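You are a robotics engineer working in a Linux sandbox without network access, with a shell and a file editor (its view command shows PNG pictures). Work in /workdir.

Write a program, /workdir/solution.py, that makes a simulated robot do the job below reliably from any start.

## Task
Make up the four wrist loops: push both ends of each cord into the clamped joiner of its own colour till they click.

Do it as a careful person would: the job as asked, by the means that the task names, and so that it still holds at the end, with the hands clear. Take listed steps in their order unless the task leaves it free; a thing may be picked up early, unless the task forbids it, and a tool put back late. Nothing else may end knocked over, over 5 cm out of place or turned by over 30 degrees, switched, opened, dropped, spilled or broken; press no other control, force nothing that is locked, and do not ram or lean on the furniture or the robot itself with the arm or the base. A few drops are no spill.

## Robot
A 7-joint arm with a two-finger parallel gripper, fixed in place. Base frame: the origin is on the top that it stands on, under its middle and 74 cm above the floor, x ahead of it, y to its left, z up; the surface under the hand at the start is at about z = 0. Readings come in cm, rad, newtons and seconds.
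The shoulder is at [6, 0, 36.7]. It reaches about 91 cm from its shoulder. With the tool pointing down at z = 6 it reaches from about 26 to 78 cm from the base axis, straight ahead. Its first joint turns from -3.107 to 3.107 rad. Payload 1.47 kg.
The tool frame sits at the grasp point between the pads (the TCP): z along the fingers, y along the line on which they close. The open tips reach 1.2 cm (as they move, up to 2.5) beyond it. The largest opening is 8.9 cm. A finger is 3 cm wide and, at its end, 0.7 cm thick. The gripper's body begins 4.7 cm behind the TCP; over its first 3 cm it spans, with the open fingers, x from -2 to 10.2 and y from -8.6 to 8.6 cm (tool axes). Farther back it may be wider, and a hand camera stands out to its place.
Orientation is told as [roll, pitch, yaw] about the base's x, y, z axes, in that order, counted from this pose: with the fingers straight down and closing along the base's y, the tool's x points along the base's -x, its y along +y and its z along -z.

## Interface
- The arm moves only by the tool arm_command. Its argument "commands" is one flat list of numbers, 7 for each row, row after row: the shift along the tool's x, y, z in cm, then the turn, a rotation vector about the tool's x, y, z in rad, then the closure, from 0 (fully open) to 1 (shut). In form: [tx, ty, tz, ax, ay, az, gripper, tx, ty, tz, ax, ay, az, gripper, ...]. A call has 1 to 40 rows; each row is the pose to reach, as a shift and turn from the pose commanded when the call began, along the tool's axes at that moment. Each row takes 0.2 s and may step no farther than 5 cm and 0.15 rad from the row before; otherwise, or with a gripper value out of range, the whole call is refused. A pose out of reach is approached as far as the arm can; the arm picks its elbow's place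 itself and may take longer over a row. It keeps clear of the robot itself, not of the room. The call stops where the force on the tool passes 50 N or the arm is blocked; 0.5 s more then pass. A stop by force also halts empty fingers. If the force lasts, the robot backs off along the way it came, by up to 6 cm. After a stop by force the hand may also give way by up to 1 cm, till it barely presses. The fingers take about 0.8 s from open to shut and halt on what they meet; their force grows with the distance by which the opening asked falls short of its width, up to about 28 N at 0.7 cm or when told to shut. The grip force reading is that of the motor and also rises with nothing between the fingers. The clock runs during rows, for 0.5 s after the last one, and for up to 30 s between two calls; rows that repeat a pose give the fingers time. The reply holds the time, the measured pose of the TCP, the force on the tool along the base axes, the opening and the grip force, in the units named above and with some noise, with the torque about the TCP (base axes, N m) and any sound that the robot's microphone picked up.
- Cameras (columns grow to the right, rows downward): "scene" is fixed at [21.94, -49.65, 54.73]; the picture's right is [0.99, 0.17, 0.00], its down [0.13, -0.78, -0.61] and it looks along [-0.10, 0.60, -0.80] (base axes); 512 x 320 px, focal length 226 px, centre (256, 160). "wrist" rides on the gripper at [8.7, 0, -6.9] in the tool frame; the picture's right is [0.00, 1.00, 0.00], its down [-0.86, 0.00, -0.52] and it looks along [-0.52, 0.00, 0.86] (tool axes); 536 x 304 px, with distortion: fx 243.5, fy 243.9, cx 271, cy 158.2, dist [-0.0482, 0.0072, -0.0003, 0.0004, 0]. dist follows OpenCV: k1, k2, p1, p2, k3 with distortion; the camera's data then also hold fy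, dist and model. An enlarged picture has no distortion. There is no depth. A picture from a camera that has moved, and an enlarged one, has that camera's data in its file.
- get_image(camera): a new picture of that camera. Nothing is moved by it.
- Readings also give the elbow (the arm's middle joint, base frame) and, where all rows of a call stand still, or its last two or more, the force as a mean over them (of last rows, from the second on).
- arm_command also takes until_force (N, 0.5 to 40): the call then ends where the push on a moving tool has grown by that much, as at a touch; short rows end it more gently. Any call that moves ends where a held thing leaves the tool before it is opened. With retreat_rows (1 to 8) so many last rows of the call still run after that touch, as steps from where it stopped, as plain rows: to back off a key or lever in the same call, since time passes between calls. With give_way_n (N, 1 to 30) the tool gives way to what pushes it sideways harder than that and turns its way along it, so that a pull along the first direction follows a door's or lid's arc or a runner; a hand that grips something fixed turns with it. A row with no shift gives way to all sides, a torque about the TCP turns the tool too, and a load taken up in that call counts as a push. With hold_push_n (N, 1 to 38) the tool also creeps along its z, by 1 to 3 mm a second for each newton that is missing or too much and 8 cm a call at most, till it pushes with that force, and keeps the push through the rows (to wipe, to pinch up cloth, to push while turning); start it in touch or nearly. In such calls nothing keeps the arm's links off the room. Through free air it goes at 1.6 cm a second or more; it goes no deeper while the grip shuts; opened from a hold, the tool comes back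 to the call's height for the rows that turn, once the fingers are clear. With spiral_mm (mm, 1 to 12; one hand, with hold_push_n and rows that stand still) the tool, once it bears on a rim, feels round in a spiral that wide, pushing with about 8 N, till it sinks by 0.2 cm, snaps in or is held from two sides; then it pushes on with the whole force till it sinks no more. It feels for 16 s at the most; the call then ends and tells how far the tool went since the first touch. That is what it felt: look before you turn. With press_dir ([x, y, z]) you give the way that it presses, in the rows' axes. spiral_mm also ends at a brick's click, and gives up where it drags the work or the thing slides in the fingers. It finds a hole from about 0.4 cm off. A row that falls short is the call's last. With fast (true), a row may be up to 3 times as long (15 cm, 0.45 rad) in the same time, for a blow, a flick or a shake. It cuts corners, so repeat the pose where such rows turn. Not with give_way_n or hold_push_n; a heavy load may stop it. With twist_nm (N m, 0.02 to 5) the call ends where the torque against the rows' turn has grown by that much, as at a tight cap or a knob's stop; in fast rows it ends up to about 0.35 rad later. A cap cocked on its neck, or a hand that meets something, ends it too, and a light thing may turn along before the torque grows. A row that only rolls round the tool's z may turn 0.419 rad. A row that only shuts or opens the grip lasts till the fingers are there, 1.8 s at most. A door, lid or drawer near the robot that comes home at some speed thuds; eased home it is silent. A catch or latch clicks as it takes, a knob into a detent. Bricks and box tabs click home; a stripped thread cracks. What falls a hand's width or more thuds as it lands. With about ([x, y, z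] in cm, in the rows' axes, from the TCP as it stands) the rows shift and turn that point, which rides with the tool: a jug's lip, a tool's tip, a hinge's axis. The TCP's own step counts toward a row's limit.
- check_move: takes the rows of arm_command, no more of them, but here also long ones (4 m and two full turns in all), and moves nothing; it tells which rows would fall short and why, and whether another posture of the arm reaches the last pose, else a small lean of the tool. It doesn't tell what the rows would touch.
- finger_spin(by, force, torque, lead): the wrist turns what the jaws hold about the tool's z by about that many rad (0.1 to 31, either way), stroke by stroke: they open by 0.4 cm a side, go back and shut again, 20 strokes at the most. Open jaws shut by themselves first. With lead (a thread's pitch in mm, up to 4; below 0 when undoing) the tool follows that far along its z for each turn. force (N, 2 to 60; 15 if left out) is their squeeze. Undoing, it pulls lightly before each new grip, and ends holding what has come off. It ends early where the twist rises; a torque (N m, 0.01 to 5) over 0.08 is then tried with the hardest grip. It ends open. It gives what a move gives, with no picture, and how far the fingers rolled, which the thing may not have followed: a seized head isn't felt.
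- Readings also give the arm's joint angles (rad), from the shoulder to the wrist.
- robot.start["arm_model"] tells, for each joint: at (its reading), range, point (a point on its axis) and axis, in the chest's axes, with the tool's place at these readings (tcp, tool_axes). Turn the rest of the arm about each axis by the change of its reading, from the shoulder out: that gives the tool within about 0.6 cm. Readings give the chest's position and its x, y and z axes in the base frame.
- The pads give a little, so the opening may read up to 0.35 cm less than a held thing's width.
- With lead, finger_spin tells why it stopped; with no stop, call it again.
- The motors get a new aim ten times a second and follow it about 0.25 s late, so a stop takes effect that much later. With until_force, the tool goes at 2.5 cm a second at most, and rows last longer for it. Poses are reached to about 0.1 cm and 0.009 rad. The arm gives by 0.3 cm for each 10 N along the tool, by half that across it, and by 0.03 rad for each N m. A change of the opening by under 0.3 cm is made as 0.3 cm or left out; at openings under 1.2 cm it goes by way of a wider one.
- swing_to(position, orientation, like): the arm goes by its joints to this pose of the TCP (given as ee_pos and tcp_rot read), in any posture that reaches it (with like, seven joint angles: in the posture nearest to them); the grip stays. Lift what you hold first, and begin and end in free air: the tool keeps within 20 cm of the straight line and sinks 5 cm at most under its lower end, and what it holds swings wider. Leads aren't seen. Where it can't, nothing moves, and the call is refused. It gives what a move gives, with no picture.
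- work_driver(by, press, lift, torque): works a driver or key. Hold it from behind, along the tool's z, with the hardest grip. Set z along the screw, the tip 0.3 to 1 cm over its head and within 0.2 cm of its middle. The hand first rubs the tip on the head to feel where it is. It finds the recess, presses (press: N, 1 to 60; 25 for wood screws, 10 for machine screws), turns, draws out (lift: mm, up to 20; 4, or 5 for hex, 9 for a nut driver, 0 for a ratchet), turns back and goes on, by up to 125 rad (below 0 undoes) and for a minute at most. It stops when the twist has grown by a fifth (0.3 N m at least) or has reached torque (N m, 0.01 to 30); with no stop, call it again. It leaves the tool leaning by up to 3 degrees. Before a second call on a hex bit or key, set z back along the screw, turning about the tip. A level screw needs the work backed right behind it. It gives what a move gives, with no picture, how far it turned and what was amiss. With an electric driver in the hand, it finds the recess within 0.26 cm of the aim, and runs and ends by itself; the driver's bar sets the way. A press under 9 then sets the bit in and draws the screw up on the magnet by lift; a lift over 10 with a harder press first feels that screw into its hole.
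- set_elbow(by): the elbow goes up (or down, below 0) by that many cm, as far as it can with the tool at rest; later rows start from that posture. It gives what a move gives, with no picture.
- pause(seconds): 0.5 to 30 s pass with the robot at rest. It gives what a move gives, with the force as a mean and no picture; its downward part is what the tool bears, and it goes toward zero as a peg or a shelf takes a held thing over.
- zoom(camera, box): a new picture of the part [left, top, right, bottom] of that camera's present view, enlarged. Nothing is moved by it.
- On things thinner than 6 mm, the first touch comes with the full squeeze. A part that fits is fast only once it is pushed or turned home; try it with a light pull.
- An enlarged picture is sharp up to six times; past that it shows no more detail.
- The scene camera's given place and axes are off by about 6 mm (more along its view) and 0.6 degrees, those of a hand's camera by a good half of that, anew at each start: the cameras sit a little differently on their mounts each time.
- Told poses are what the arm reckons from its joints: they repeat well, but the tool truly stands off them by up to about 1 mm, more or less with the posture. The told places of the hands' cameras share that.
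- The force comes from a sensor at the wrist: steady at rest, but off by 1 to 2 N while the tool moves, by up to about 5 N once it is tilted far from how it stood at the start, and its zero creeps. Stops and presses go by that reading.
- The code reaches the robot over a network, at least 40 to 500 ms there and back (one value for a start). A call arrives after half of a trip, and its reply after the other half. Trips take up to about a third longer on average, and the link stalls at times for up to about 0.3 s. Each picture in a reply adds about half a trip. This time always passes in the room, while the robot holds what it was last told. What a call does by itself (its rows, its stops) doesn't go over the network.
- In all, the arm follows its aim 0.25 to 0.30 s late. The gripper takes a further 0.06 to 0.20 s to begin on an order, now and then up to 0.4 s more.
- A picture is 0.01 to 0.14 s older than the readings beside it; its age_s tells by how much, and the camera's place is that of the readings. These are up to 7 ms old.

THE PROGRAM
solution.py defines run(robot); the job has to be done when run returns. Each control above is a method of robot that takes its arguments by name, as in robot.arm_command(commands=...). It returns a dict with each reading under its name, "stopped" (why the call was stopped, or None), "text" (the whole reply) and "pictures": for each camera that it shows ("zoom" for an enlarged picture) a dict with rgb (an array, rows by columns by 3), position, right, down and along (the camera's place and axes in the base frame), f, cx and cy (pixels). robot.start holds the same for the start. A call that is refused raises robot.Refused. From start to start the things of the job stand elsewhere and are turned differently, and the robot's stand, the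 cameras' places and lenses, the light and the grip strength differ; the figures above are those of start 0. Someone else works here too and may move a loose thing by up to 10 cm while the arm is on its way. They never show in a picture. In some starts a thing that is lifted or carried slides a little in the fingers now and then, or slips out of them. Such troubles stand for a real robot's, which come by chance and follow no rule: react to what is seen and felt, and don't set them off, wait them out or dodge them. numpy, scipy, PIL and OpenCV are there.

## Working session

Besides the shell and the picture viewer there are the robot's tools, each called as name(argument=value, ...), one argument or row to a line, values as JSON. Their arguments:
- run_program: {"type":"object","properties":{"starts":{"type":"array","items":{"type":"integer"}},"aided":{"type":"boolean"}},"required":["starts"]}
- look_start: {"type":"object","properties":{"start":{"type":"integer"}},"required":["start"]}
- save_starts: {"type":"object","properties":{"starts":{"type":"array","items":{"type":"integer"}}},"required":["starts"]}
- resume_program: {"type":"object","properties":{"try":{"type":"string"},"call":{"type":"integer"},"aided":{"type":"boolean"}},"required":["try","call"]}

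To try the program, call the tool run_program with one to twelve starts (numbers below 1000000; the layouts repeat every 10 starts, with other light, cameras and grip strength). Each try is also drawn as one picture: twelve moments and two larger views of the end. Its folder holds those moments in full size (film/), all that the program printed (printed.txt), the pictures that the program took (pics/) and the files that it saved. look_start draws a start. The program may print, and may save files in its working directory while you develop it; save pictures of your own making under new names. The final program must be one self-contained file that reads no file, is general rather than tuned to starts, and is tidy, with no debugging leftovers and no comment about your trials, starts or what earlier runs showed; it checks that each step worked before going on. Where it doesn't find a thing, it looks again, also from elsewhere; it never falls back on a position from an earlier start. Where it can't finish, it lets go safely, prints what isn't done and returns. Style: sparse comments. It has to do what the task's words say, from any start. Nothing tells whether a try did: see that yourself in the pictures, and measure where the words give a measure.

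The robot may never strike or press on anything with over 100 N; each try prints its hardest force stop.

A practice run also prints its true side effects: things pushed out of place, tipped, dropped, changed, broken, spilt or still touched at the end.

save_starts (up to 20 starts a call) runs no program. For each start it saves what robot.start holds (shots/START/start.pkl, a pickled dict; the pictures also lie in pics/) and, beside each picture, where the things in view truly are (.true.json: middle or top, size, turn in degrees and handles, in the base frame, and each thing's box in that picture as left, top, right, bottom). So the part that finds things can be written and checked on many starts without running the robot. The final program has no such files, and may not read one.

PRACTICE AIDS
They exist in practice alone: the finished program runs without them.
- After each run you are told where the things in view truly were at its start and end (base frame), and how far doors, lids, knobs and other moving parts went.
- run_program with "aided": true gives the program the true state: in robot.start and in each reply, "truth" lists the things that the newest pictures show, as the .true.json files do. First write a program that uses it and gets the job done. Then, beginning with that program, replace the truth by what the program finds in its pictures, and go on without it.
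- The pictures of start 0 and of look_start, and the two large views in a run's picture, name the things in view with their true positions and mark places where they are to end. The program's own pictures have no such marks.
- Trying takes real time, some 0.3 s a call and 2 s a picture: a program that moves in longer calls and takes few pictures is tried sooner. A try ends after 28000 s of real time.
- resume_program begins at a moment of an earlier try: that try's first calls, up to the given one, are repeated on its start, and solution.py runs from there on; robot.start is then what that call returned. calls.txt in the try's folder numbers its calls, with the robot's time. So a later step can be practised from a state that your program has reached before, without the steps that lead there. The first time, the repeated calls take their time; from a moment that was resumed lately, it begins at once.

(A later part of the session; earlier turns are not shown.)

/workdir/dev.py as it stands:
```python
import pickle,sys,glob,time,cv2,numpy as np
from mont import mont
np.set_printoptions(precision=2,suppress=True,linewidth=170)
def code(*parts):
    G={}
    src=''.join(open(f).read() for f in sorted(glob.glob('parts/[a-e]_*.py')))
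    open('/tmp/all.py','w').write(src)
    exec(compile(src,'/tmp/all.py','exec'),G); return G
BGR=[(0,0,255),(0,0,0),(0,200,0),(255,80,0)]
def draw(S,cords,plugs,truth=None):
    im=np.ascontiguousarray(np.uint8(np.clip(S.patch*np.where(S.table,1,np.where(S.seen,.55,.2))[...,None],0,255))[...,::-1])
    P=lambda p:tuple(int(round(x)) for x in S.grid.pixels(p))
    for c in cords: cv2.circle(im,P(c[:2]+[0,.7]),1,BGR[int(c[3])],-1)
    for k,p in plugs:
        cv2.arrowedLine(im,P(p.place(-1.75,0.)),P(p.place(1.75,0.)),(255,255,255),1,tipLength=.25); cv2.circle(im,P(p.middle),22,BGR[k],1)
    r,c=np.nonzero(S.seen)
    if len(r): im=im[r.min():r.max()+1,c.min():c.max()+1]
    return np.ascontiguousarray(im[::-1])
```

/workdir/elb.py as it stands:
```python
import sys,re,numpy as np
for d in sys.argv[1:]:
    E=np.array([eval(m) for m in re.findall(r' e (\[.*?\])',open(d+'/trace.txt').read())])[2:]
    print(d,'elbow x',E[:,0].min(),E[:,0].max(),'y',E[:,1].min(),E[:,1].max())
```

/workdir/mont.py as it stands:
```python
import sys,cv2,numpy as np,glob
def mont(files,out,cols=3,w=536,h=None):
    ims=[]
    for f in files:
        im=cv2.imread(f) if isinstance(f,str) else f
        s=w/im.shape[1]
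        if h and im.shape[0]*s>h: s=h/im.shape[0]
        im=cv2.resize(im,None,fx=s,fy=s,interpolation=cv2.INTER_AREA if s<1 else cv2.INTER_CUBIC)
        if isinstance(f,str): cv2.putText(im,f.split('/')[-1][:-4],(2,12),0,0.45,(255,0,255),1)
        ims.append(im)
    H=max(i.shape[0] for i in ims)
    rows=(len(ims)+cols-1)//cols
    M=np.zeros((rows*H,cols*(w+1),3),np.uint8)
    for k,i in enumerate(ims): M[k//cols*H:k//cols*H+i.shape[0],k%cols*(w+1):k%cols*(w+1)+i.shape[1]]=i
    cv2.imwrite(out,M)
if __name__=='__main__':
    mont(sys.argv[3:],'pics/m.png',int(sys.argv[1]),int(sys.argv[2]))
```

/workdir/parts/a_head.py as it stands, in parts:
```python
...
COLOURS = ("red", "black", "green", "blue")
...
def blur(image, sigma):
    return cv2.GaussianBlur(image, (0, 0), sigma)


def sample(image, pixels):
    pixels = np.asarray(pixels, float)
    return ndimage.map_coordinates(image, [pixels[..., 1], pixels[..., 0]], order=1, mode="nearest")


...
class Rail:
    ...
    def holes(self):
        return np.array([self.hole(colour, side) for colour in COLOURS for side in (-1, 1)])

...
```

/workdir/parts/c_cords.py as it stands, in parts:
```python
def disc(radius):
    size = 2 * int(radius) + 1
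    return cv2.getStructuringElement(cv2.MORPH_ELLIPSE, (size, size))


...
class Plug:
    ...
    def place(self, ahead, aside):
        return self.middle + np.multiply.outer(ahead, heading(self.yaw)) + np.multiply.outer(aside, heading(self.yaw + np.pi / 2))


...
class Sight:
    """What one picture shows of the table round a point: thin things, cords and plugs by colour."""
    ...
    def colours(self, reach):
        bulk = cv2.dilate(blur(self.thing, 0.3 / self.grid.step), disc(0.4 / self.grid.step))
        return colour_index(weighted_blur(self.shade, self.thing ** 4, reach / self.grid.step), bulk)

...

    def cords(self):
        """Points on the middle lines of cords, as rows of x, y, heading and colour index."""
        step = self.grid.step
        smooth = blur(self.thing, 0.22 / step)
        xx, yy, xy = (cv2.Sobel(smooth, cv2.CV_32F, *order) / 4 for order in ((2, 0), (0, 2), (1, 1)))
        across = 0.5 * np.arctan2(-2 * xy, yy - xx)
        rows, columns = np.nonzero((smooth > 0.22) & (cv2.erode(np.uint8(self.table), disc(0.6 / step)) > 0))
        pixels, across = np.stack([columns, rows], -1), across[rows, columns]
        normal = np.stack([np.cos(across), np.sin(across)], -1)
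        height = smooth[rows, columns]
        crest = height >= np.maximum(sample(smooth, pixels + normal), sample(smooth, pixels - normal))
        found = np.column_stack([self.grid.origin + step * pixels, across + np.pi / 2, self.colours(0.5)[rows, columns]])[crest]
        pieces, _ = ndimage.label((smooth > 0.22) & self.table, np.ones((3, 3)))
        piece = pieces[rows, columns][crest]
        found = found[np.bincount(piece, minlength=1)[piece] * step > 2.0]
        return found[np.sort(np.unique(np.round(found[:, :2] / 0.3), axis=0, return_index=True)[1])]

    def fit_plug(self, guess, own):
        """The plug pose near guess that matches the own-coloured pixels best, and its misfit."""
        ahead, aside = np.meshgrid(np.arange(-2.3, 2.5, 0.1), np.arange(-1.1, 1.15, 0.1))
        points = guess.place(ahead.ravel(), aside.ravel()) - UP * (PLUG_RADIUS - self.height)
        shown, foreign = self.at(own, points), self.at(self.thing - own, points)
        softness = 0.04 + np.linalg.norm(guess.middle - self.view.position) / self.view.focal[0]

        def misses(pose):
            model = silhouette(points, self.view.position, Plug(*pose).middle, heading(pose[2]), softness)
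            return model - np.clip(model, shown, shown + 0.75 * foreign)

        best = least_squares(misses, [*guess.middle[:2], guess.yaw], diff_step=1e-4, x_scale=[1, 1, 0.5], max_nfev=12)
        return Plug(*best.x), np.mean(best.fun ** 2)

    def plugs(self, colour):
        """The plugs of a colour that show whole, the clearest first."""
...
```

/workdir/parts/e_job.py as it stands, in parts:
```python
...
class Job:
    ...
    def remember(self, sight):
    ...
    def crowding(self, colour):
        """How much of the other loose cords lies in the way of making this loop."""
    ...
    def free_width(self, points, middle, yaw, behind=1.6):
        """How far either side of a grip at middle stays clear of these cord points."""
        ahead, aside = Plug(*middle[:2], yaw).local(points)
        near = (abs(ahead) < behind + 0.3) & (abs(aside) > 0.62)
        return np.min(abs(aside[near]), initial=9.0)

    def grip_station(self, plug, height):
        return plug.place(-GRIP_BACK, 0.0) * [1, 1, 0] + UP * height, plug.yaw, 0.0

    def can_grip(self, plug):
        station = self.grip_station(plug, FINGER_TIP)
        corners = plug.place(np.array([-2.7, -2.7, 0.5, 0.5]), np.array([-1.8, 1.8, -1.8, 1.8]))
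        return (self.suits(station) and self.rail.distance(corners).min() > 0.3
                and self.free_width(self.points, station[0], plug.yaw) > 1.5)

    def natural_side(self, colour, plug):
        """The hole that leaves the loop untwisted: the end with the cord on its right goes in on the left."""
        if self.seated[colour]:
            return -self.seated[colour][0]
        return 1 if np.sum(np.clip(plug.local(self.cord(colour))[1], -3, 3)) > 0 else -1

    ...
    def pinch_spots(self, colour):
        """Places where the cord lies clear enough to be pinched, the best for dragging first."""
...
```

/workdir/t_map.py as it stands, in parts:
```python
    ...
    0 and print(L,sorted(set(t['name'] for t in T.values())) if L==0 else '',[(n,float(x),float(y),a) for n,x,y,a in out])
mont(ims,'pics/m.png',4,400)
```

run_program(
  starts=[3],
)

```text
start 3: the program ran to its end; ended at 674 s after 408 calls; force stops 0; side effects: none; picture: runs/015_start3/film.png
truly, at the start (base frame, cm): red loop cord middle [48.1, -36.2, 0.3]; red cord end middle [47.7, -26.3, 0.5], turned -11.0 degrees; red cord end middle [52.0, -27.1, 0.5], turned -11.0 degrees; black loop cord middle [8.9, -32.7, 0.2]; black cord end middle [6.7, -23.0, 0.5], turned 0.0 degrees; black cord end middle [11.1, -23.0, 0.5], turned 0.0 degrees; green loop cord middle [74.6, -26.0, 0.3]; green cord end middle [71.6, -16.5, 0.5], turned 5.0 degrees; green cord end middle [76.0, -16.2, 0.5], turned 5.0 degrees; blue loop cord middle [29.6, -33.4, 0.3]; blue cord end middle [23.5, -25.6, 0.5], turned 25.0 degrees; blue cord end middle [27.5, -23.7, 0.5], turned 25.0 degrees
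truly, at the end (base frame, cm): red loop cord middle [39.8, -27.5, 0.3]; red cord end middle [44.7, -17.9, 0.6], turned 177.0 degrees; red cord end middle [31.6, -18.8, 0.6], turned -154.0 degrees; black loop cord middle [39.4, -39.3, 0.5]; black cord end middle [35.3, -29.8, 0.5], turned 4.0 degrees; black cord end middle [44.9, -29.9, 1.0], turned -13.0 degrees; green loop cord middle [54.3, -32.4, 0.3]; green cord end middle [43.6, -25.4, 0.9], turned 38.0 degrees; green cord end middle [62.3, -22.3, 0.5], turned -18.0 degrees; blue loop cord middle [51.4, -38.5, 0.3]; blue cord end middle [43.7, -32.6, 0.9], turned -127.0 degrees; blue cord end middle [46.5, -30.4, 0.6], turned -151.0 degrees; wrist loop card middle [42.3, 7.7, 9.0], turned -10.0 degrees
) -> None 
[284-290] find_again (red [ 32.13 -19.69   0.  ]) -> None 
== red seated [] plugs (Plug(44.42 -18.29 91) Plug(31.64 -18.73 118)) pts 159 t 493.1
[293-294] grip_plug (red Plug(31.64 -18.73 118)) -> None 
[300-300] survey ((red) [ 42.9  -33.58   0.  ]) -> None 
[294-300] find_again (red [ 32.2  -19.68   0.  ]) -> None 
== blue seated [] plugs (Plug(26.76 -23.77 118) Plug(21.98 -26.25 116)) pts 145 t 505.2
[303-310] pinch (blue [ 32.7  -34.58   0.  ] 2.104 0.000) -> True 
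[310-310] drag_goal (blue [ 32.7  -34.58   2.1    3.  ] 12.334) -> [ 50.37 -34.93   0.  ] 
[300-315] drag (blue) -> [ 45.94 -34.84   0.  ] 
[321-321] survey ((blue) [ 34.44 -32.84   0.  ]) -> None 
[315-321] find_again (blue [ 45.94 -34.84   0.  ]) -> None 
== blue seated [] plugs (Plug(42.55 -25.67 130) Plug(36.07 -33.52 157)) pts 52 t 543.9
[324-332] pinch (blue [ 41.14 -35.84   0.  ] 2.731 0.000) -> False 
[321-332] drag (blue) -> [ 41.14 -35.84   0.  ] 
[337-337] survey ((blue) [ 41.14 -35.84   0.  ]) -> None 
[332-337] find_again (blue [ 41.14 -35.84   0.  ]) -> None 
== blue seated [] plugs (Plug(42.39 -25.61 131) Plug(35.87 -33.37 158)) pts 126 t 569.3
[340-347] pinch (blue [ 45.94 -38.84   0.  ] 2.583 0.000) -> True 
[347-347] drag_goal (blue [ 45.94 -38.84   2.58   3.  ] 11.451) -> [ 50.37 -34.93   0.  ] 
[337-352] drag (blue) -> [ 49.27 -35.9    0.  ] 
[358-358] survey ((blue) [ 38.57 -31.6    0.  ]) -> None 
[352-358] find_again (blue [ 49.27 -35.9    0.  ]) -> None 
== blue seated [] plugs (Plug(42.96 -25.58 128) Plug(39.24 -31.77 167)) pts 88 t 605.4
[361-368] pinch (blue [ 46.57 -30.     0.  ] 2.012 0.000) -> True 
[368-368] drag_goal (blue [ 46.57 -30.     2.01   3.  ] 5.709) -> [ 50.37 -34.93   0.  ] 
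[358-373] drag (blue) -> [ 49.41 -33.69   0.  ] 
[382-382] survey ((blue) [ 41.51 -31.89   0.  ]) -> None 
[373-382] find_again (blue [ 49.41 -33.69   0.  ]) -> None 
== blue seated [] plugs (Plug(43.04 -32.74 146) Plug(46.17 -30.17 126)) pts 142 t 641.4
[385-393] pinch (blue [ 53.71 -41.79   0.  ] 2.268 0.000) -> False 
[382-393] drag (blue) -> [ 53.71 -41.79   0.  ] 
[403-406] survey ((blue) [ 55.41 -43.89   0.  ]) -> None 
[393-406] find_again (blue [ 53.71 -41.79   0.  ]) -> None 
Not done: the red loop has 0 of its 2 ends in.
Not done: the black loop has 0 of its 2 ends in.
Not done: the green loop has 0 of its 2 ends in.
Not done: the blue loop has 0 of its 2 ends in.
END t 674.3 calls 408 pics 72 real 1511 failures {'red': 5, 'black': 5, 'green': 5, 'blue': 5}
```

```bash
cd /workdir; head -50 runs/015_start3/printed.txt | cut -c1-160; sed -n 1,62p runs/015_start3/trace.txt | cut -c1-230 | grep -v check_move
```

```text
[24-46] survey ((red black green blue) [  1.53 -13.95   0.  ]) -> None 
== black seated [] plugs (Plug(11.14 -23.08 90) Plug(6.60 -23.06 90)) pts 150 t 49.9
[48-55] pinch (black [ 11.44 -34.17   0.  ] 1.545 0.000) -> True 
[55-55] drag_goal (black [ 11.44 -34.17   1.54   1.  ] 11.088) -> [ 47.62 -34.38   0.  ] 
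[46-60] drag (black) -> [ 38.57 -34.34   0.  ] 
[64-64] survey ((black) [ 38.57 -34.34   0.  ]) -> None 
[60-64] find_again (black [ 38.57 -34.34   0.  ]) -> None 
== black seated [] plugs (Plug(40.76 -25.59 125) Plug(33.59 -36.02 163)) pts 139 t 94.2
[66-67] grip_plug (black Plug(40.76 -25.59 125)) -> None 
[73-73] survey ((black) [ 49.42 -41.2    0.  ]) -> None 
[67-73] find_again (black [ 41.42 -26.5    0.  ]) -> None 
== black seated [] plugs (Plug(33.52 -36.01 164) Plug(40.80 -25.52 125)) pts 167 t 105.5
[76-83] pinch (black [ 43.02 -39.     0.  ] 2.904 0.000) -> True 
[83-83] drag_goal (black [ 43.02 -39.     2.9    1.  ] 9.965) -> [ 26.83 -30.23   0.  ] 
[73-88] drag (black) -> [ 30.88 -32.41   0.  ] 
[98-104] survey ((black) [ 34.98 -32.81   0.  ]) -> None 
[88-104] find_again (black [ 30.88 -32.41   0.  ]) -> None 
== black seated [] plugs (Plug(18.35 -25.91 153) Plug(29.36 -16.59 106)) pts 201 t 155.3
[106-113] pinch (black [ 34.57 -30.39   0.  ] 1.979 0.000) -> True 
[113-113] drag_goal (black [ 34.57 -30.39   1.98   1.  ] 14.751) -> [ 47.62 -34.38   0.  ] 
[104-118] drag (black) -> [ 44.35 -33.37   0.  ] 
[127-127] survey ((black) [ 49.45 -36.77   0.  ]) -> None 
[118-127] find_again (black [ 44.35 -33.37   0.  ]) -> None 
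== black seated [] plugs (Plug(31.97 -34.72 166) Plug(27.51 -24.46 122)) pts 220 t 193.6
[129-136] pinch (black [ 42.35 -27.57   0.  ] 2.265 0.000) -> True 
[136-136] drag_goal (black [ 42.35 -27.57   2.27   1.  ] 12.606) -> [ 26.83 -30.23   0.  ] 
[127-141] drag (black) -> [ 30.71 -29.57   0.  ] 
[144-144] survey ((black) [ 30.71 -29.57   0.  ]) -> None 
[141-144] find_again (black [ 30.71 -29.57   0.  ]) -> None 
== red seated [] plugs (Plug(47.50 -26.39 77)) pts 186 t 225.4
[146-153] pinch (red [ 49.65 -41.17   0.  ] 1.222 0.000) -> True 
[153-153] drag_goal (red [ 49.65 -41.17   1.22   0.  ] 14.936) -> [ 26.83 -30.23   0.  ] 
[144-158] drag (red) -> [ 32.54 -32.96   0.  ] 
[161-161] survey ((red) [ 32.54 -32.96   0.  ]) -> None 
[158-161] find_again (red [ 32.54 -32.96   0.  ]) -> None 
== green seated [] plugs (Plug(71.58 -16.33 95) Plug(75.98 -16.02 95)) pts 191 t 260.1
[163-170] pinch (green [ 72.43 -26.45   0.  ] 1.731 0.000) -> True 
[170-170] drag_goal (green [ 72.43 -26.45   1.73   2.  ] 10.156) -> [ 29.58 -30.78   0.  ] 
[161-175] drag (green) -> [ 40.29 -29.68   0.  ] 
[178-178] survey ((green) [ 40.29 -29.68   0.  ]) -> None 
[175-178] find_again (green [ 40.29 -29.68   0.  ]) -> None 
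== green seated [] plugs (Plug(43.14 -27.60 36) Plug(29.86 -30.67 65)) pts 145 t 304.8
[180-187] pinch (green [ 37.39 -32.08   0.  ] 0.721 0.000) -> True 
[187-187] drag_goal (green [ 37.39 -32.08   0.72   2.  ] 7.291) -> [ 50.37 -34.93   0.  ] 
[178-192] drag (green) -> [ 47.12 -34.22   0.  ] 
[198-198] survey ((green) [ 37.32 -25.42   0.  ]) -> None 
[192-198] find_again (green [ 47.12 -34.22   0.  ]) -> None 
== green seated [] plugs (Plug(55.06 -29.52 48) Plug(37.33 -24.85 111)) pts 212 t 337.3
[200-207] pinch (green [ 40.82 -39.72   0.  ] 1.836 0.000) -> True 
[207-207] drag_goal (green [ 40.82 -39.72   1.84   2.  ] 15.273) -> [ 50.37 -34.93   0.  ] 
1 3.6 travel<locate_rail<run [35.22, -24.34, 32.82] [0.003, 0.0, 1.398] F [0.0, -0.1, 0.0] w 8.88 0.1 q [-1.05, -0.31, 0.32, 2.34, 0.11, 1.1, 0.96] e [5.0, 5.0, 66.0]  
2 5.0 straighten_elbow<locate_rail<run [35.23, -24.37, 32.88] [0.003, 0.0, 1.396] F [0.1, 0.2, -0.1] w 8.88 0.1 q [-0.69, -0.3, 0.0, 2.34, -0.0, 1.1, 1.05] e [3.0, 2.0, 66.0]  
3 6.7 travel<locate_rail<run [40.32, -21.7, 23.42] [-0.001, 0.0, 1.395] F [-0.2, 0.0, 0.2] w 8.88 0.1 q [-0.64, -0.08, 0.07, 2.42, 0.01, 0.8, 1.18] e [9.0, -1.0, 66.0]  
4 get_image picture<locate_rail<run taken 
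6 9.4 travel<go<measure_rail [44.8, -16.52, 11.99] [-0.002, -0.355, 1.998] F [-0.1, -0.2, 0.4] w 8.88 0.1 q [-0.62, 0.4, 0.13, 2.16, 0.21, 0.88, 0.49] e [20.0, -9.0, 62.0]  
7 zoom close_up<measure_rail<run 3.18 times; it has an f, cx and cy of its own 
9 12.8 travel<go<measure_rail [32.19, -13.82, 11.32] [-0.005, -0.345, 0.796] F [0.3, -0.2, 0.2] w 8.88 0.0 q [-0.67, -0.02, 0.1, 2.84, 0.97, 0.42, 0.87] e [10.0, -2.0, 66.0]  
10 zoom close_up<measure_rail<run 3.13 times; it has an f, cx and cy of its own 
12 15.2 travel<go<measure_rail [35.04, -12.14, 11.37] [-0.005, -0.105, 1.402] F [-0.2, 0.0, 0.0] w 8.88 0.1 q [-0.58, 0.02, 0.17, 2.78, 0.27, 0.38, 1.07] e [11.0, -2.0, 66.0]  
13 zoom close_up<measure_rail<run 2.83 times; it has an f, cx and cy of its own 
15 17.6 travel<go<measure_rail [49.63, -16.8, 8.8] [0.002, -0.601, 1.391] F [0.1, -0.3, 0.1] w 8.88 0.0 q [-0.81, 0.61, 0.24, 2.02, 0.55, 0.87, 0.73] e [21.0, -14.0, 58.0]  
16 zoom close_up<measure_rail<run 2.60 times; it has an f, cx and cy of its own 
17 18.8 straight<rise<go [49.57, -16.77, 9.46] [0.002, -0.599, 1.391] F [0.3, -0.3, 0.2] w 8.88 0.0 q [-0.81, 0.59, 0.24, 2.03, 0.55, 0.88, 0.74] e [21.0, -14.0, 58.0]  
19 21.3 travel<go<measure_rail [51.53, -15.97, 11.92] [-0.003, -0.197, 1.997] F [0.2, 0.0, 0.0] w 8.88 0.2 q [-0.55, 0.47, 0.17, 2.05, 0.09, 0.77, 0.69] e [22.0, -9.0, 60.0]  
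20 zoom close_up<measure_rail<run 2.87 times; it has an f, cx and cy of its own 
22 24.7 travel<go<measure_rail [47.17, -16.51, 11.35] [0.004, -0.349, 0.801] F [0.2, -0.1, 0.0] w 8.88 0.1 q [-0.61, 0.31, 0.16, 2.39, 0.72, 0.44, 1.22] e [18.0, -7.0, 63.0]  
23 zoom close_up<measure_rail<run 3.13 times; it has an f, cx and cy of its own 
24 26.5 open_to<make_loops<run [47.13, -16.46, 11.34] [0.003, -0.349, 0.799] F [0.18, -0.09, 0.0] w 1.56 0.1 q [-0.61, 0.31, 0.16, 2.39, 0.72, 0.44, 1.22] e [18.0, -7.0, 63.0]  
26 30.5 travel<go<look_at [10.44, -39.71, 15.96] [0.002, 0.45, -0.231] F [-0.1, 0.0, -0.1] w 1.56 0.0 q [-0.61, 0.28, -0.68, 2.31, -0.28, 0.86, 2.3] e [14.0, -10.0, 64.0]  
27 31.5 raise_elbow<go<look_at [10.49, -39.72, 15.95] [0.002, 0.45, -0.229] F [-0.2, 0.1, 0.1] w 1.56 0.0 q [-0.61, 0.28, -0.68, 2.31, -0.28, 0.86, 2.3] e [14.0, -10.0, 64.0]  
28 zoom close_up<look_at<survey 1.00 times; it has an f, cx and cy of its own 
30 34.7 travel<go<look_at [24.42, -27.01, 20.66] [-0.005, 0.222, 0.375] F [-0.3, -0.1, -0.3] w 1.56 0.2 q [-0.36, -0.26, -0.5, 2.65, -0.45, 0.85, 2.24] e [2.0, -1.0, 66.0]  
31 35.7 raise_elbow<go<look_at [24.35, -27.02, 20.7] [-0.005, 0.222, 0.375] F [-0.3, 0.0, -0.2] w 1.56 0.1 q [-0.36, -0.26, -0.5, 2.65, -0.45, 0.85, 2.24] e [2.0, -1.0, 66.0]  
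32 zoom close_up<look_at<survey 1.17 times; it has an f, cx and cy of its own 
34 38.6 travel<go<look_at [37.24, -37.1, 15.84] [0.004, 0.447, 0.374] F [-0.2, 0.3, -0.2] w 1.56 0.1 q [-0.35, 0.48, -0.39, 1.98, -0.27, 0.95, 2.22] e [22.0, -8.0, 60.0]  
35 39.6 raise_elbow<go<look_at [37.24, -37.11, 15.84] [0.004, 0.447, 0.374] F [-0.3, 0.3, -0.3] w 1.56 0.1 q [-0.35, 0.48, -0.39, 1.98, -0.27, 0.95, 2.22] e [22.0, -8.0, 60.0]  
36 zoom close_up<look_at<survey 1.04 times; it has an f, cx and cy of its own 
38 43.0 travel<go<look_at [56.55, -28.68, 15.9] [-0.002, 0.452, 0.871] F [-0.3, 0.2, -0.3] w 1.56 0.2 q [-0.17, 0.7, -0.25, 1.6, -0.31, 1.03, 2.08] e [28.0, -5.0, 56.0]  
39 zoom close_up<look_at<survey 0.99 times; it has an f, cx and cy of its own 
41 45.6 travel<go<look_at [46.93, -25.65, 15.96] [0.002, 0.452, 1.379] F [0.1, 0.0, -0.3] w 1.56 0.1 q [-0.13, 0.3, -0.31, 2.26, -0.66, 0.59, 1.9] e [19.0, -3.0, 63.0]  
42 46.6 raise_elbow<go<look_at [46.97, -25.65, 15.95] [0.004, 0.452, 1.377] F [-0.1, 0.3, -0.4] w 1.56 0.0 q [-0.13, 0.3, -0.31, 2.26, -0.66, 0.6, 1.9] e [19.0, -3.0, 63.0]  
43 zoom close_up<look_at<survey 0.99 times; it has an f, cx and cy of its own 
45 49.9 travel<go<look_at [59.91, -15.41, 15.93] [-0.002, 0.45, 1.872] F [-0.1, 0.2, -0.5] w 1.56 0.1 q [-0.08, 0.45, -0.12, 2.04, -0.7, 0.55, 1.67] e [23.0, -2.0, 61.0]  
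46 zoom close_up<look_at<survey 1.01 times; it has an f, cx and cy of its own 
48 55.9 travel<go<drag [11.53, -34.12, 11.89] [-0.001, 0.004, 1.545] F [-0.2, 0.0, -0.2] w 1.56 0.1 q [-1.14, 0.07, -0.26, 2.7, 0.05, 0.37, 0.15] e [8.0, -7.0, 66.0]  
49 zoom close_up<pinch<g 3.14 times; it has an f, cx and cy of its own 
50 57.7 open_to<pinch<g [11.51, -34.12, 11.89] [-0.001, 0.002, 1.546] F [-0.1, -0.03, -0.1] w 1.88 0.1 q [-1.14, 0.07, -0.26, 2.7, 0.05, 0.37, 0.15] e [8.0, -7.0, 66.0]  
51 59.0 straight<pinch<g [11.32, -34.21, 5.48] [0.0, -0.001, 1.506] F [-0.1, 0.1, 0.1] w 1.88 0.0 q [-1.27, 0.32, -0.1, 2.66, 0.21, 0.16, 0.06] e [10.0, -14.0, 63.0]  
52 60.5 straight<pinch<g [11.32, -34.25, 3.45] [0.0, -0.002, 1.499] F [-0.3, -0.2, -0.1] w 1.88 0.1 q [-1.31, 0.41, -0.06, 2.64, 0.24, 0.1, 0.04] e [10.0, -16.0, 62.0]  
53 63.3 straight<touch_down<pinch [11.35, -34.27, 2.52] [0.0, -0.002, 1.499] F [-0.1, 0.0, 0.1] w 1.88 0.1 q [-1.32, 0.44, -0.04, 2.63, 0.24, 0.07, 0.04] e [10.0, -17.0, 61.0]  stopped in row 11: the force on the tool changed by a
54 64.5 straight<pinch<g [11.27, -34.24, 2.52] [0.0, -0.002, 1.508] F [0.0, 0.0, -0.1] w 1.88 0.0 q [-1.33, 0.44, -0.04, 2.63, 0.24, 0.07, 0.03] e [10.0, -17.0, 61.0]  
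55 65.6 open_to<pinch<g [11.27, -34.24, 2.52] [0.0, -0.002, 1.508] F [-0.08, 0.04, -0.1] w 0.32 27.4 q [-1.33, 0.44, -0.04, 2.63, 0.24, 0.07, 0.03] e [10.0, -17.0, 61.0]  
56 68.1 straight<rise<drag [11.29, -34.22, 7.03] [0.0, 0.0, 1.508] F [-0.1, -0.1, -0.3] w 0.32 27.5 q [-1.24, 0.26, -0.14, 2.68, 0.18, 0.21, 0.08] e [9.0, -12.0, 64.0]  
57 83.9 travel<drag<g [47.61, -34.35, 7.11] [0.002, 0.002, 2.232] F [0.0, -0.1, -0.1] w 0.32 27.9 q [-0.73, 0.65, 0.04, 1.95, -0.05, 0.55, 0.25] e [22.0, -14.0, 57.0]  
58 86.3 straight<set_down<drag [47.64, -34.47, 2.93] [0.002, 0.004, 2.231] F [-0.3, 0.1, -0.2] w 0.32 27.6 q [-0.72, 0.75, 0.03, 1.92, -0.05, 0.47, 0.26] e [24.0, -16.0, 55.0]  
59 87.4 open_to<set_down<drag [47.63, -34.46, 2.91] [0.002, 0.002, 2.231] F [-0.16, -0.03, -0.26] w 1.6 0.0 q [-0.72, 0.75, 0.03, 1.92, -0.05, 0.47, 0.26] e [24.0, -16.0, 55.0]  
60 88.9 straight<rise<set_down [47.56, -34.39, 9.51] [0.002, 0.002, 2.231] F [-0.1, -0.1, -0.5] w 1.6 0.1 q [-0.72, 0.59, 0.03, 1.96, -0.04, 0.6, 0.24] e [22.0, -13.0, 58.0]  
62 93.0 travel<go<look_at [47.66, -40.87, 15.89] [0.001, 0.454, 0.375] F [-0.4, 0.1, -0.6] w 1.6 0.0 q [-0.22, 0.85, -0.57, 1.45, 0.03, 1.17, 2.07] e [30.0, -8.0, 53.0]  
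```

View /workdir/runs/015_start3/film.png

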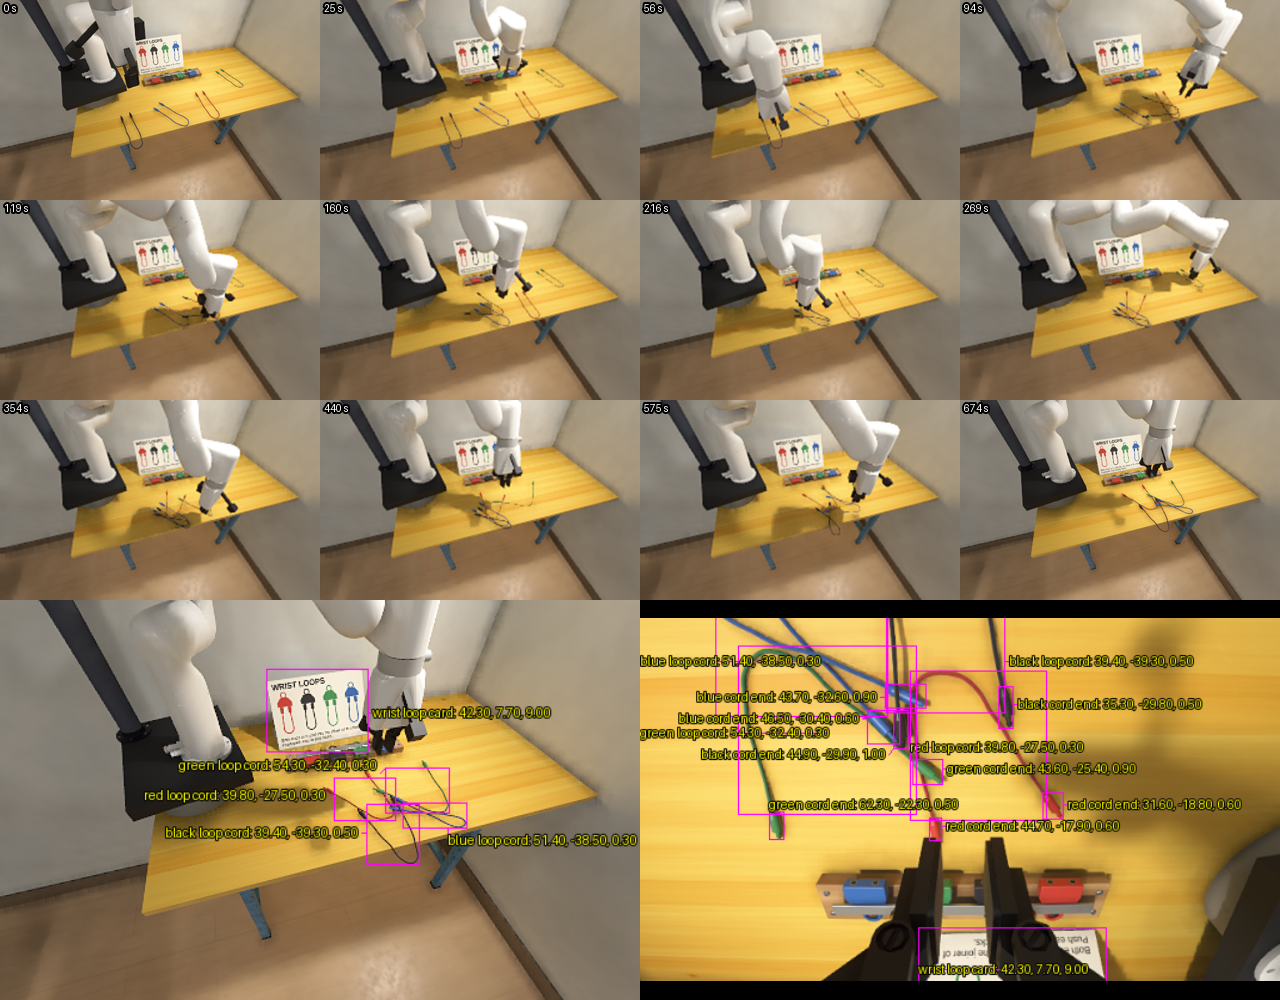

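```bash
cd /workdir && cat >> dev.py <<'E'
def load(run,G):
    D=pickle.load(open(f'runs/{run}/dbg.pkl','rb'))
    D['rail']=G['Rail'](*D['rail']); V={}
    for n,who,p,T in D['pics']:
        p['rgb']=cv2.imdecode(p['rgb'],1); V[n]=G['View'](p,D['mount']); V[n].who=who; V[n].truth=T
    D['views']=V
    for n,a,h,shape in D['sights']:
        V[n].hidden=np.unpackbits(h)[:shape[0]*shape[1]].reshape(shape); V[n].args=a
    return D
E
cat > sights.py <<'E'
from dev import *
G=code(); globals().update(G)
D=load(sys.argv[1],G); ims=[]
ns=[n for n,*_ in D['sights']]
sel=[int(a) for a in sys.argv[3:]]
if len(sel)==2 and sel[1]<0: sel=[n for n in ns if sel[0]<=n<=-sel[1]]
for n in sel:
    v=D['views'][n]; S=Sight(v,D['rail'],*v.args); C=S.cords(); PL=[(k,p) for k,c in enumerate(COLOURS) for p in S.plugs(c)]
    print(n,v.who[1],[(COLOURS[k],*np.round(p.middle[:2],2).tolist(),round(np.degrees(p.yaw)),round(p.info[0]),round(float(p.info[1])*100,1)) for k,p in PL])
    im=draw(S,C,PL); cv2.putText(im,str(n),(2,14),0,.5,(255,255,255),1); ims.append(im)
c=int(sys.argv[2]); mont(ims,'pics/m.png',c,1800//c,1800//c)
E
sed -i 's/P(c\[:2\]+\[0,.7\])/P(c[:2])/; s/cv2.circle(im,P(c\[:2\]),1,BGR\[int(c\[3\])\],-1)/cv2.circle(im,P(c[:2]),1,[(160,160,255),(255,255,255),(120,255,120),(255,255,0)][int(c[3])],-1)/; s/(255,255,255),1,tipLength/(255,0,255),1,tipLength/' dev.py
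python3 sights.py 015_start3 4 28 36 39 49 64 67 73 294; python3 - <<'E'
import re,numpy as np
for l in open('/workdir/runs/015_start3/trace.txt'):
    if 'raise_elbow' in l: print(l.split()[0],re.search(r'\[.*?\]',l).group(),re.search(r' e \[.*?\]',l).group(),end=' | ')
E
python3 elb.py runs/015_start3
```

```text
28 look_at [('black', 6.6, -23.06, 90, 18, 2.7), ('black', 10.98, -23.09, 89, 18, 3.3)]
36 look_at [('blue', 27.41, -23.66, 114, 18, 0.7), ('blue', 23.47, -25.57, 115, 18, 0.8)]
39 look_at [('red', 52.03, -27.09, 79, 17, 0.6), ('red', 47.69, -26.39, 80, 18, 1.3), ('blue', 27.59, -23.7, 115, 18, 1.1)]
49 pinch []
64 look_at [('red', 47.66, -26.31, 80, 17, 0.8), ('black', 40.76, -25.59, 125, 18, 0.8), ('black', 33.59, -36.02, 163, 17, 3.9), ('blue', 27.55, -23.72, 115, 18, 0.6), ('blue', 23.6, -25.6, 114, 18, 0.8)]
67 grip_plug [('black', 40.71, -25.62, 124, 18, 1.8)]
73 look_at [('red', 50.27, -38.83, 264, 14, 5.3), ('black', 33.52, -36.01, 164, 18, 4.1)]
294 grip_plug [('red', 31.54, -18.78, 117, 18, 4.1)]
27 [10.49, -39.72, 15.95]  e [14.0, -10.0, 64.0] | 31 [24.35, -27.02, 20.7]  e [2.0, -1.0, 66.0] | 35 [37.24, -37.11, 15.84]  e [22.0, -8.0, 60.0] | 42 [46.97, -25.65, 15.95]  e [19.0, -3.0, 63.0] | 63 [47.65, -40.85, 15.91]  e [29.0, -9.0, 53.0] | 76 [43.01, -39.01, 11.98]  e [15.0, -18.0, 59.0] | 94 [25.17, -37.95, 11.91]  e [18.0, -10.0, 62.0] | 221 [50.48, -35.95, 11.98]  e [21.0, -16.0, 57.0] | 236 [43.74, -38.86, 15.92]  e [23.0, -13.0, 57.0] | 271 [45.77, -39.84, 15.89]  e [26.0, -11.0, 56.0] | 293 [32.2, -19.68, 11.93]  e [10.0, -4.0, 66.0] | 303 [32.71, -34.56, 11.96]  e [13.0, -11.0, 63.0] | 324 [41.14, -35.82, 12.04]  e [15.0, -15.0, 61.0] | 336 [50.3, -42.35, 15.96]  e [27.0, -14.0, 51.0] | 340 [45.93, -38.8, 12.02]  e [17.0, -18.0, 58.0] | 361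 [46.56, -29.99, 11.99]  e [17.0, -14.0, 60.0] | 385 [53.73, -41.79, 12.01]  e [21.0, -20.0, 52.0] | runs/015_start3 elbow x 2.0 33.0 y -22.0 4.0
```

View /workdir/pics/m.png

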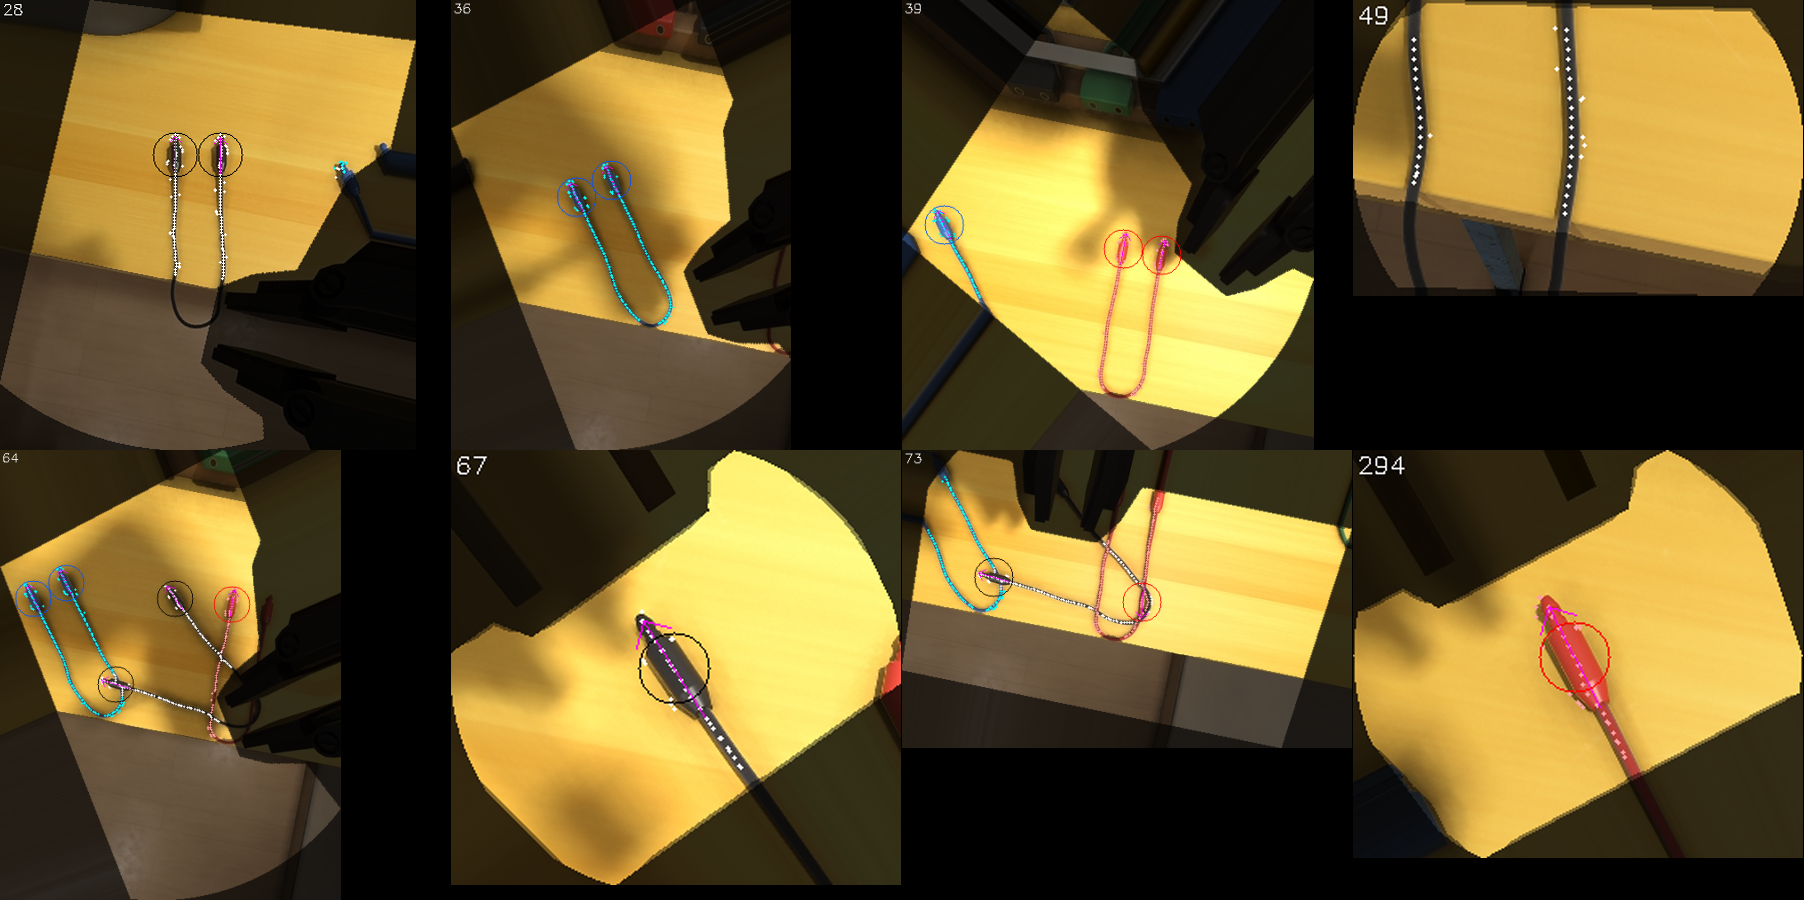

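```bash
cd /workdir && python3 - <<'E'
s=open('parts/c_cords.py').read()
a=s.index('    def cords(self)'); b=s.index('    def fit_plug')
s=s[:a]+'''    def cords(self):
        """Points on the middle lines of cords, as rows of x, y, heading and colour index."""
        step = self.grid.step
        smooth = blur(self.thing, 0.22 / step)
        xx, yy, xy = (cv2.Sobel(smooth, cv2.CV_32F, *order) / (2 * step) ** 2 for order in ((2, 0), (0, 2), (1, 1)))
        pieces, _ = ndimage.label(smooth > 0.2, np.ones((3, 3)))
        sizeable = (np.bincount(pieces.ravel())[pieces] * step ** 2 > 1.2) & (pieces > 0)
        inner = cv2.erode(np.uint8(self.table), disc(0.6 / step)) > 0
        rows, columns = np.nonzero(sizeable & inner & (xx + yy < -1.5))
        pixels = np.stack([columns, rows], -1)
        across = 0.5 * np.arctan2(-2 * xy, yy - xx)[rows, columns]
        normal = np.stack([np.cos(across), np.sin(across)], -1)
        crest = smooth[rows, columns] >= np.maximum(sample(smooth, pixels + normal), sample(smooth, pixels - normal))
        found = np.column_stack([self.grid.origin + step * pixels, across + np.pi / 2, self.colours(0.5)[rows, columns]])[crest]
        return found[np.sort(np.unique(np.round(found[:, :2] / 0.3), axis=0, return_index=True)[1])]

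'''+s[b:]
open('parts/c_cords.py','w').write(s)
E
cat > replay.py <<'E'
from dev import *
G=code(); globals().update(G)
D=load(sys.argv[1],G); upto=int(sys.argv[2])
class R: start=pickle.load(open('shots/0/start.pkl','rb'))
job=Job(R); job.rail=D['rail']
for n,a,*_ in D['sights']:
    v=D['views'][n]
    if n<=upto and v.who[1]=='look_at': job.remember(Sight(v,job.rail,*a))
im=np.full((700,1100,3),255,np.uint8); P=lambda p:(int((p[0]+10)*10),int((20-p[1])*10)) if job.rail.middle[0]>20 else (int((p[0]+10)*7),int((20-p[1])*7))
for p in job.points: cv2.circle(im,P(p),1,BGR[int(p[3])],-1)
for h in job.rail.holes(): cv2.circle(im,P(h),4,(0,0,0),1)
for k,c in enumerate(COLOURS):
    print(c,'crowd',job.crowding(c),[(p.middle[:2],job.can_grip(p),round(job.free_width(job.points,job.grip_station(p,0)[0],p.yaw),1),job.natural_side(c,p)) for p in job.plugs[c]])
    for p in job.plugs[c]: cv2.arrowedLine(im,P(p.place(-1.75,0.)),P(p.place(1.75,0.)),BGR[k],2)
    for s in job.pinch_spots(c)[:3]: cv2.circle(im,P(s[0]),6,BGR[k],1)
cv2.imwrite('pics/r.png',im)
E
python3 replay.py 015_start3 46;  python3 sights.py 015_start3 4 28 36 39 49 64 67 73 294 >/dev/null; python3 mont.py 2 900 pics/r.png pics/m.png
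```

```text
red crowd 163.96353160431377 [(array([ 52.08, -26.95]), np.True_, np.float64(4.2), 1), (array([ 47.77, -26.22]), np.True_, np.float64(4.1), -1)]
black crowd 153.63939765054437 [(array([ 11.14, -23.08]), np.True_, np.float64(4.1), 1), (array([  6.6 , -23.06]), np.True_, np.float64(4.4), -1)]
green crowd 239.9357378987884 [(array([ 71.58, -16.33]), np.True_, np.float64(3.8), -1), (array([ 75.98, -16.02]), np.False_, np.float64(0.7), 1)]
blue crowd 244.10726411830677 [(array([ 27.59, -23.7 ]), np.True_, np.float64(4.4), 1), (array([ 23.47, -25.57]), np.True_, np.float64(4.3), -1)]
```

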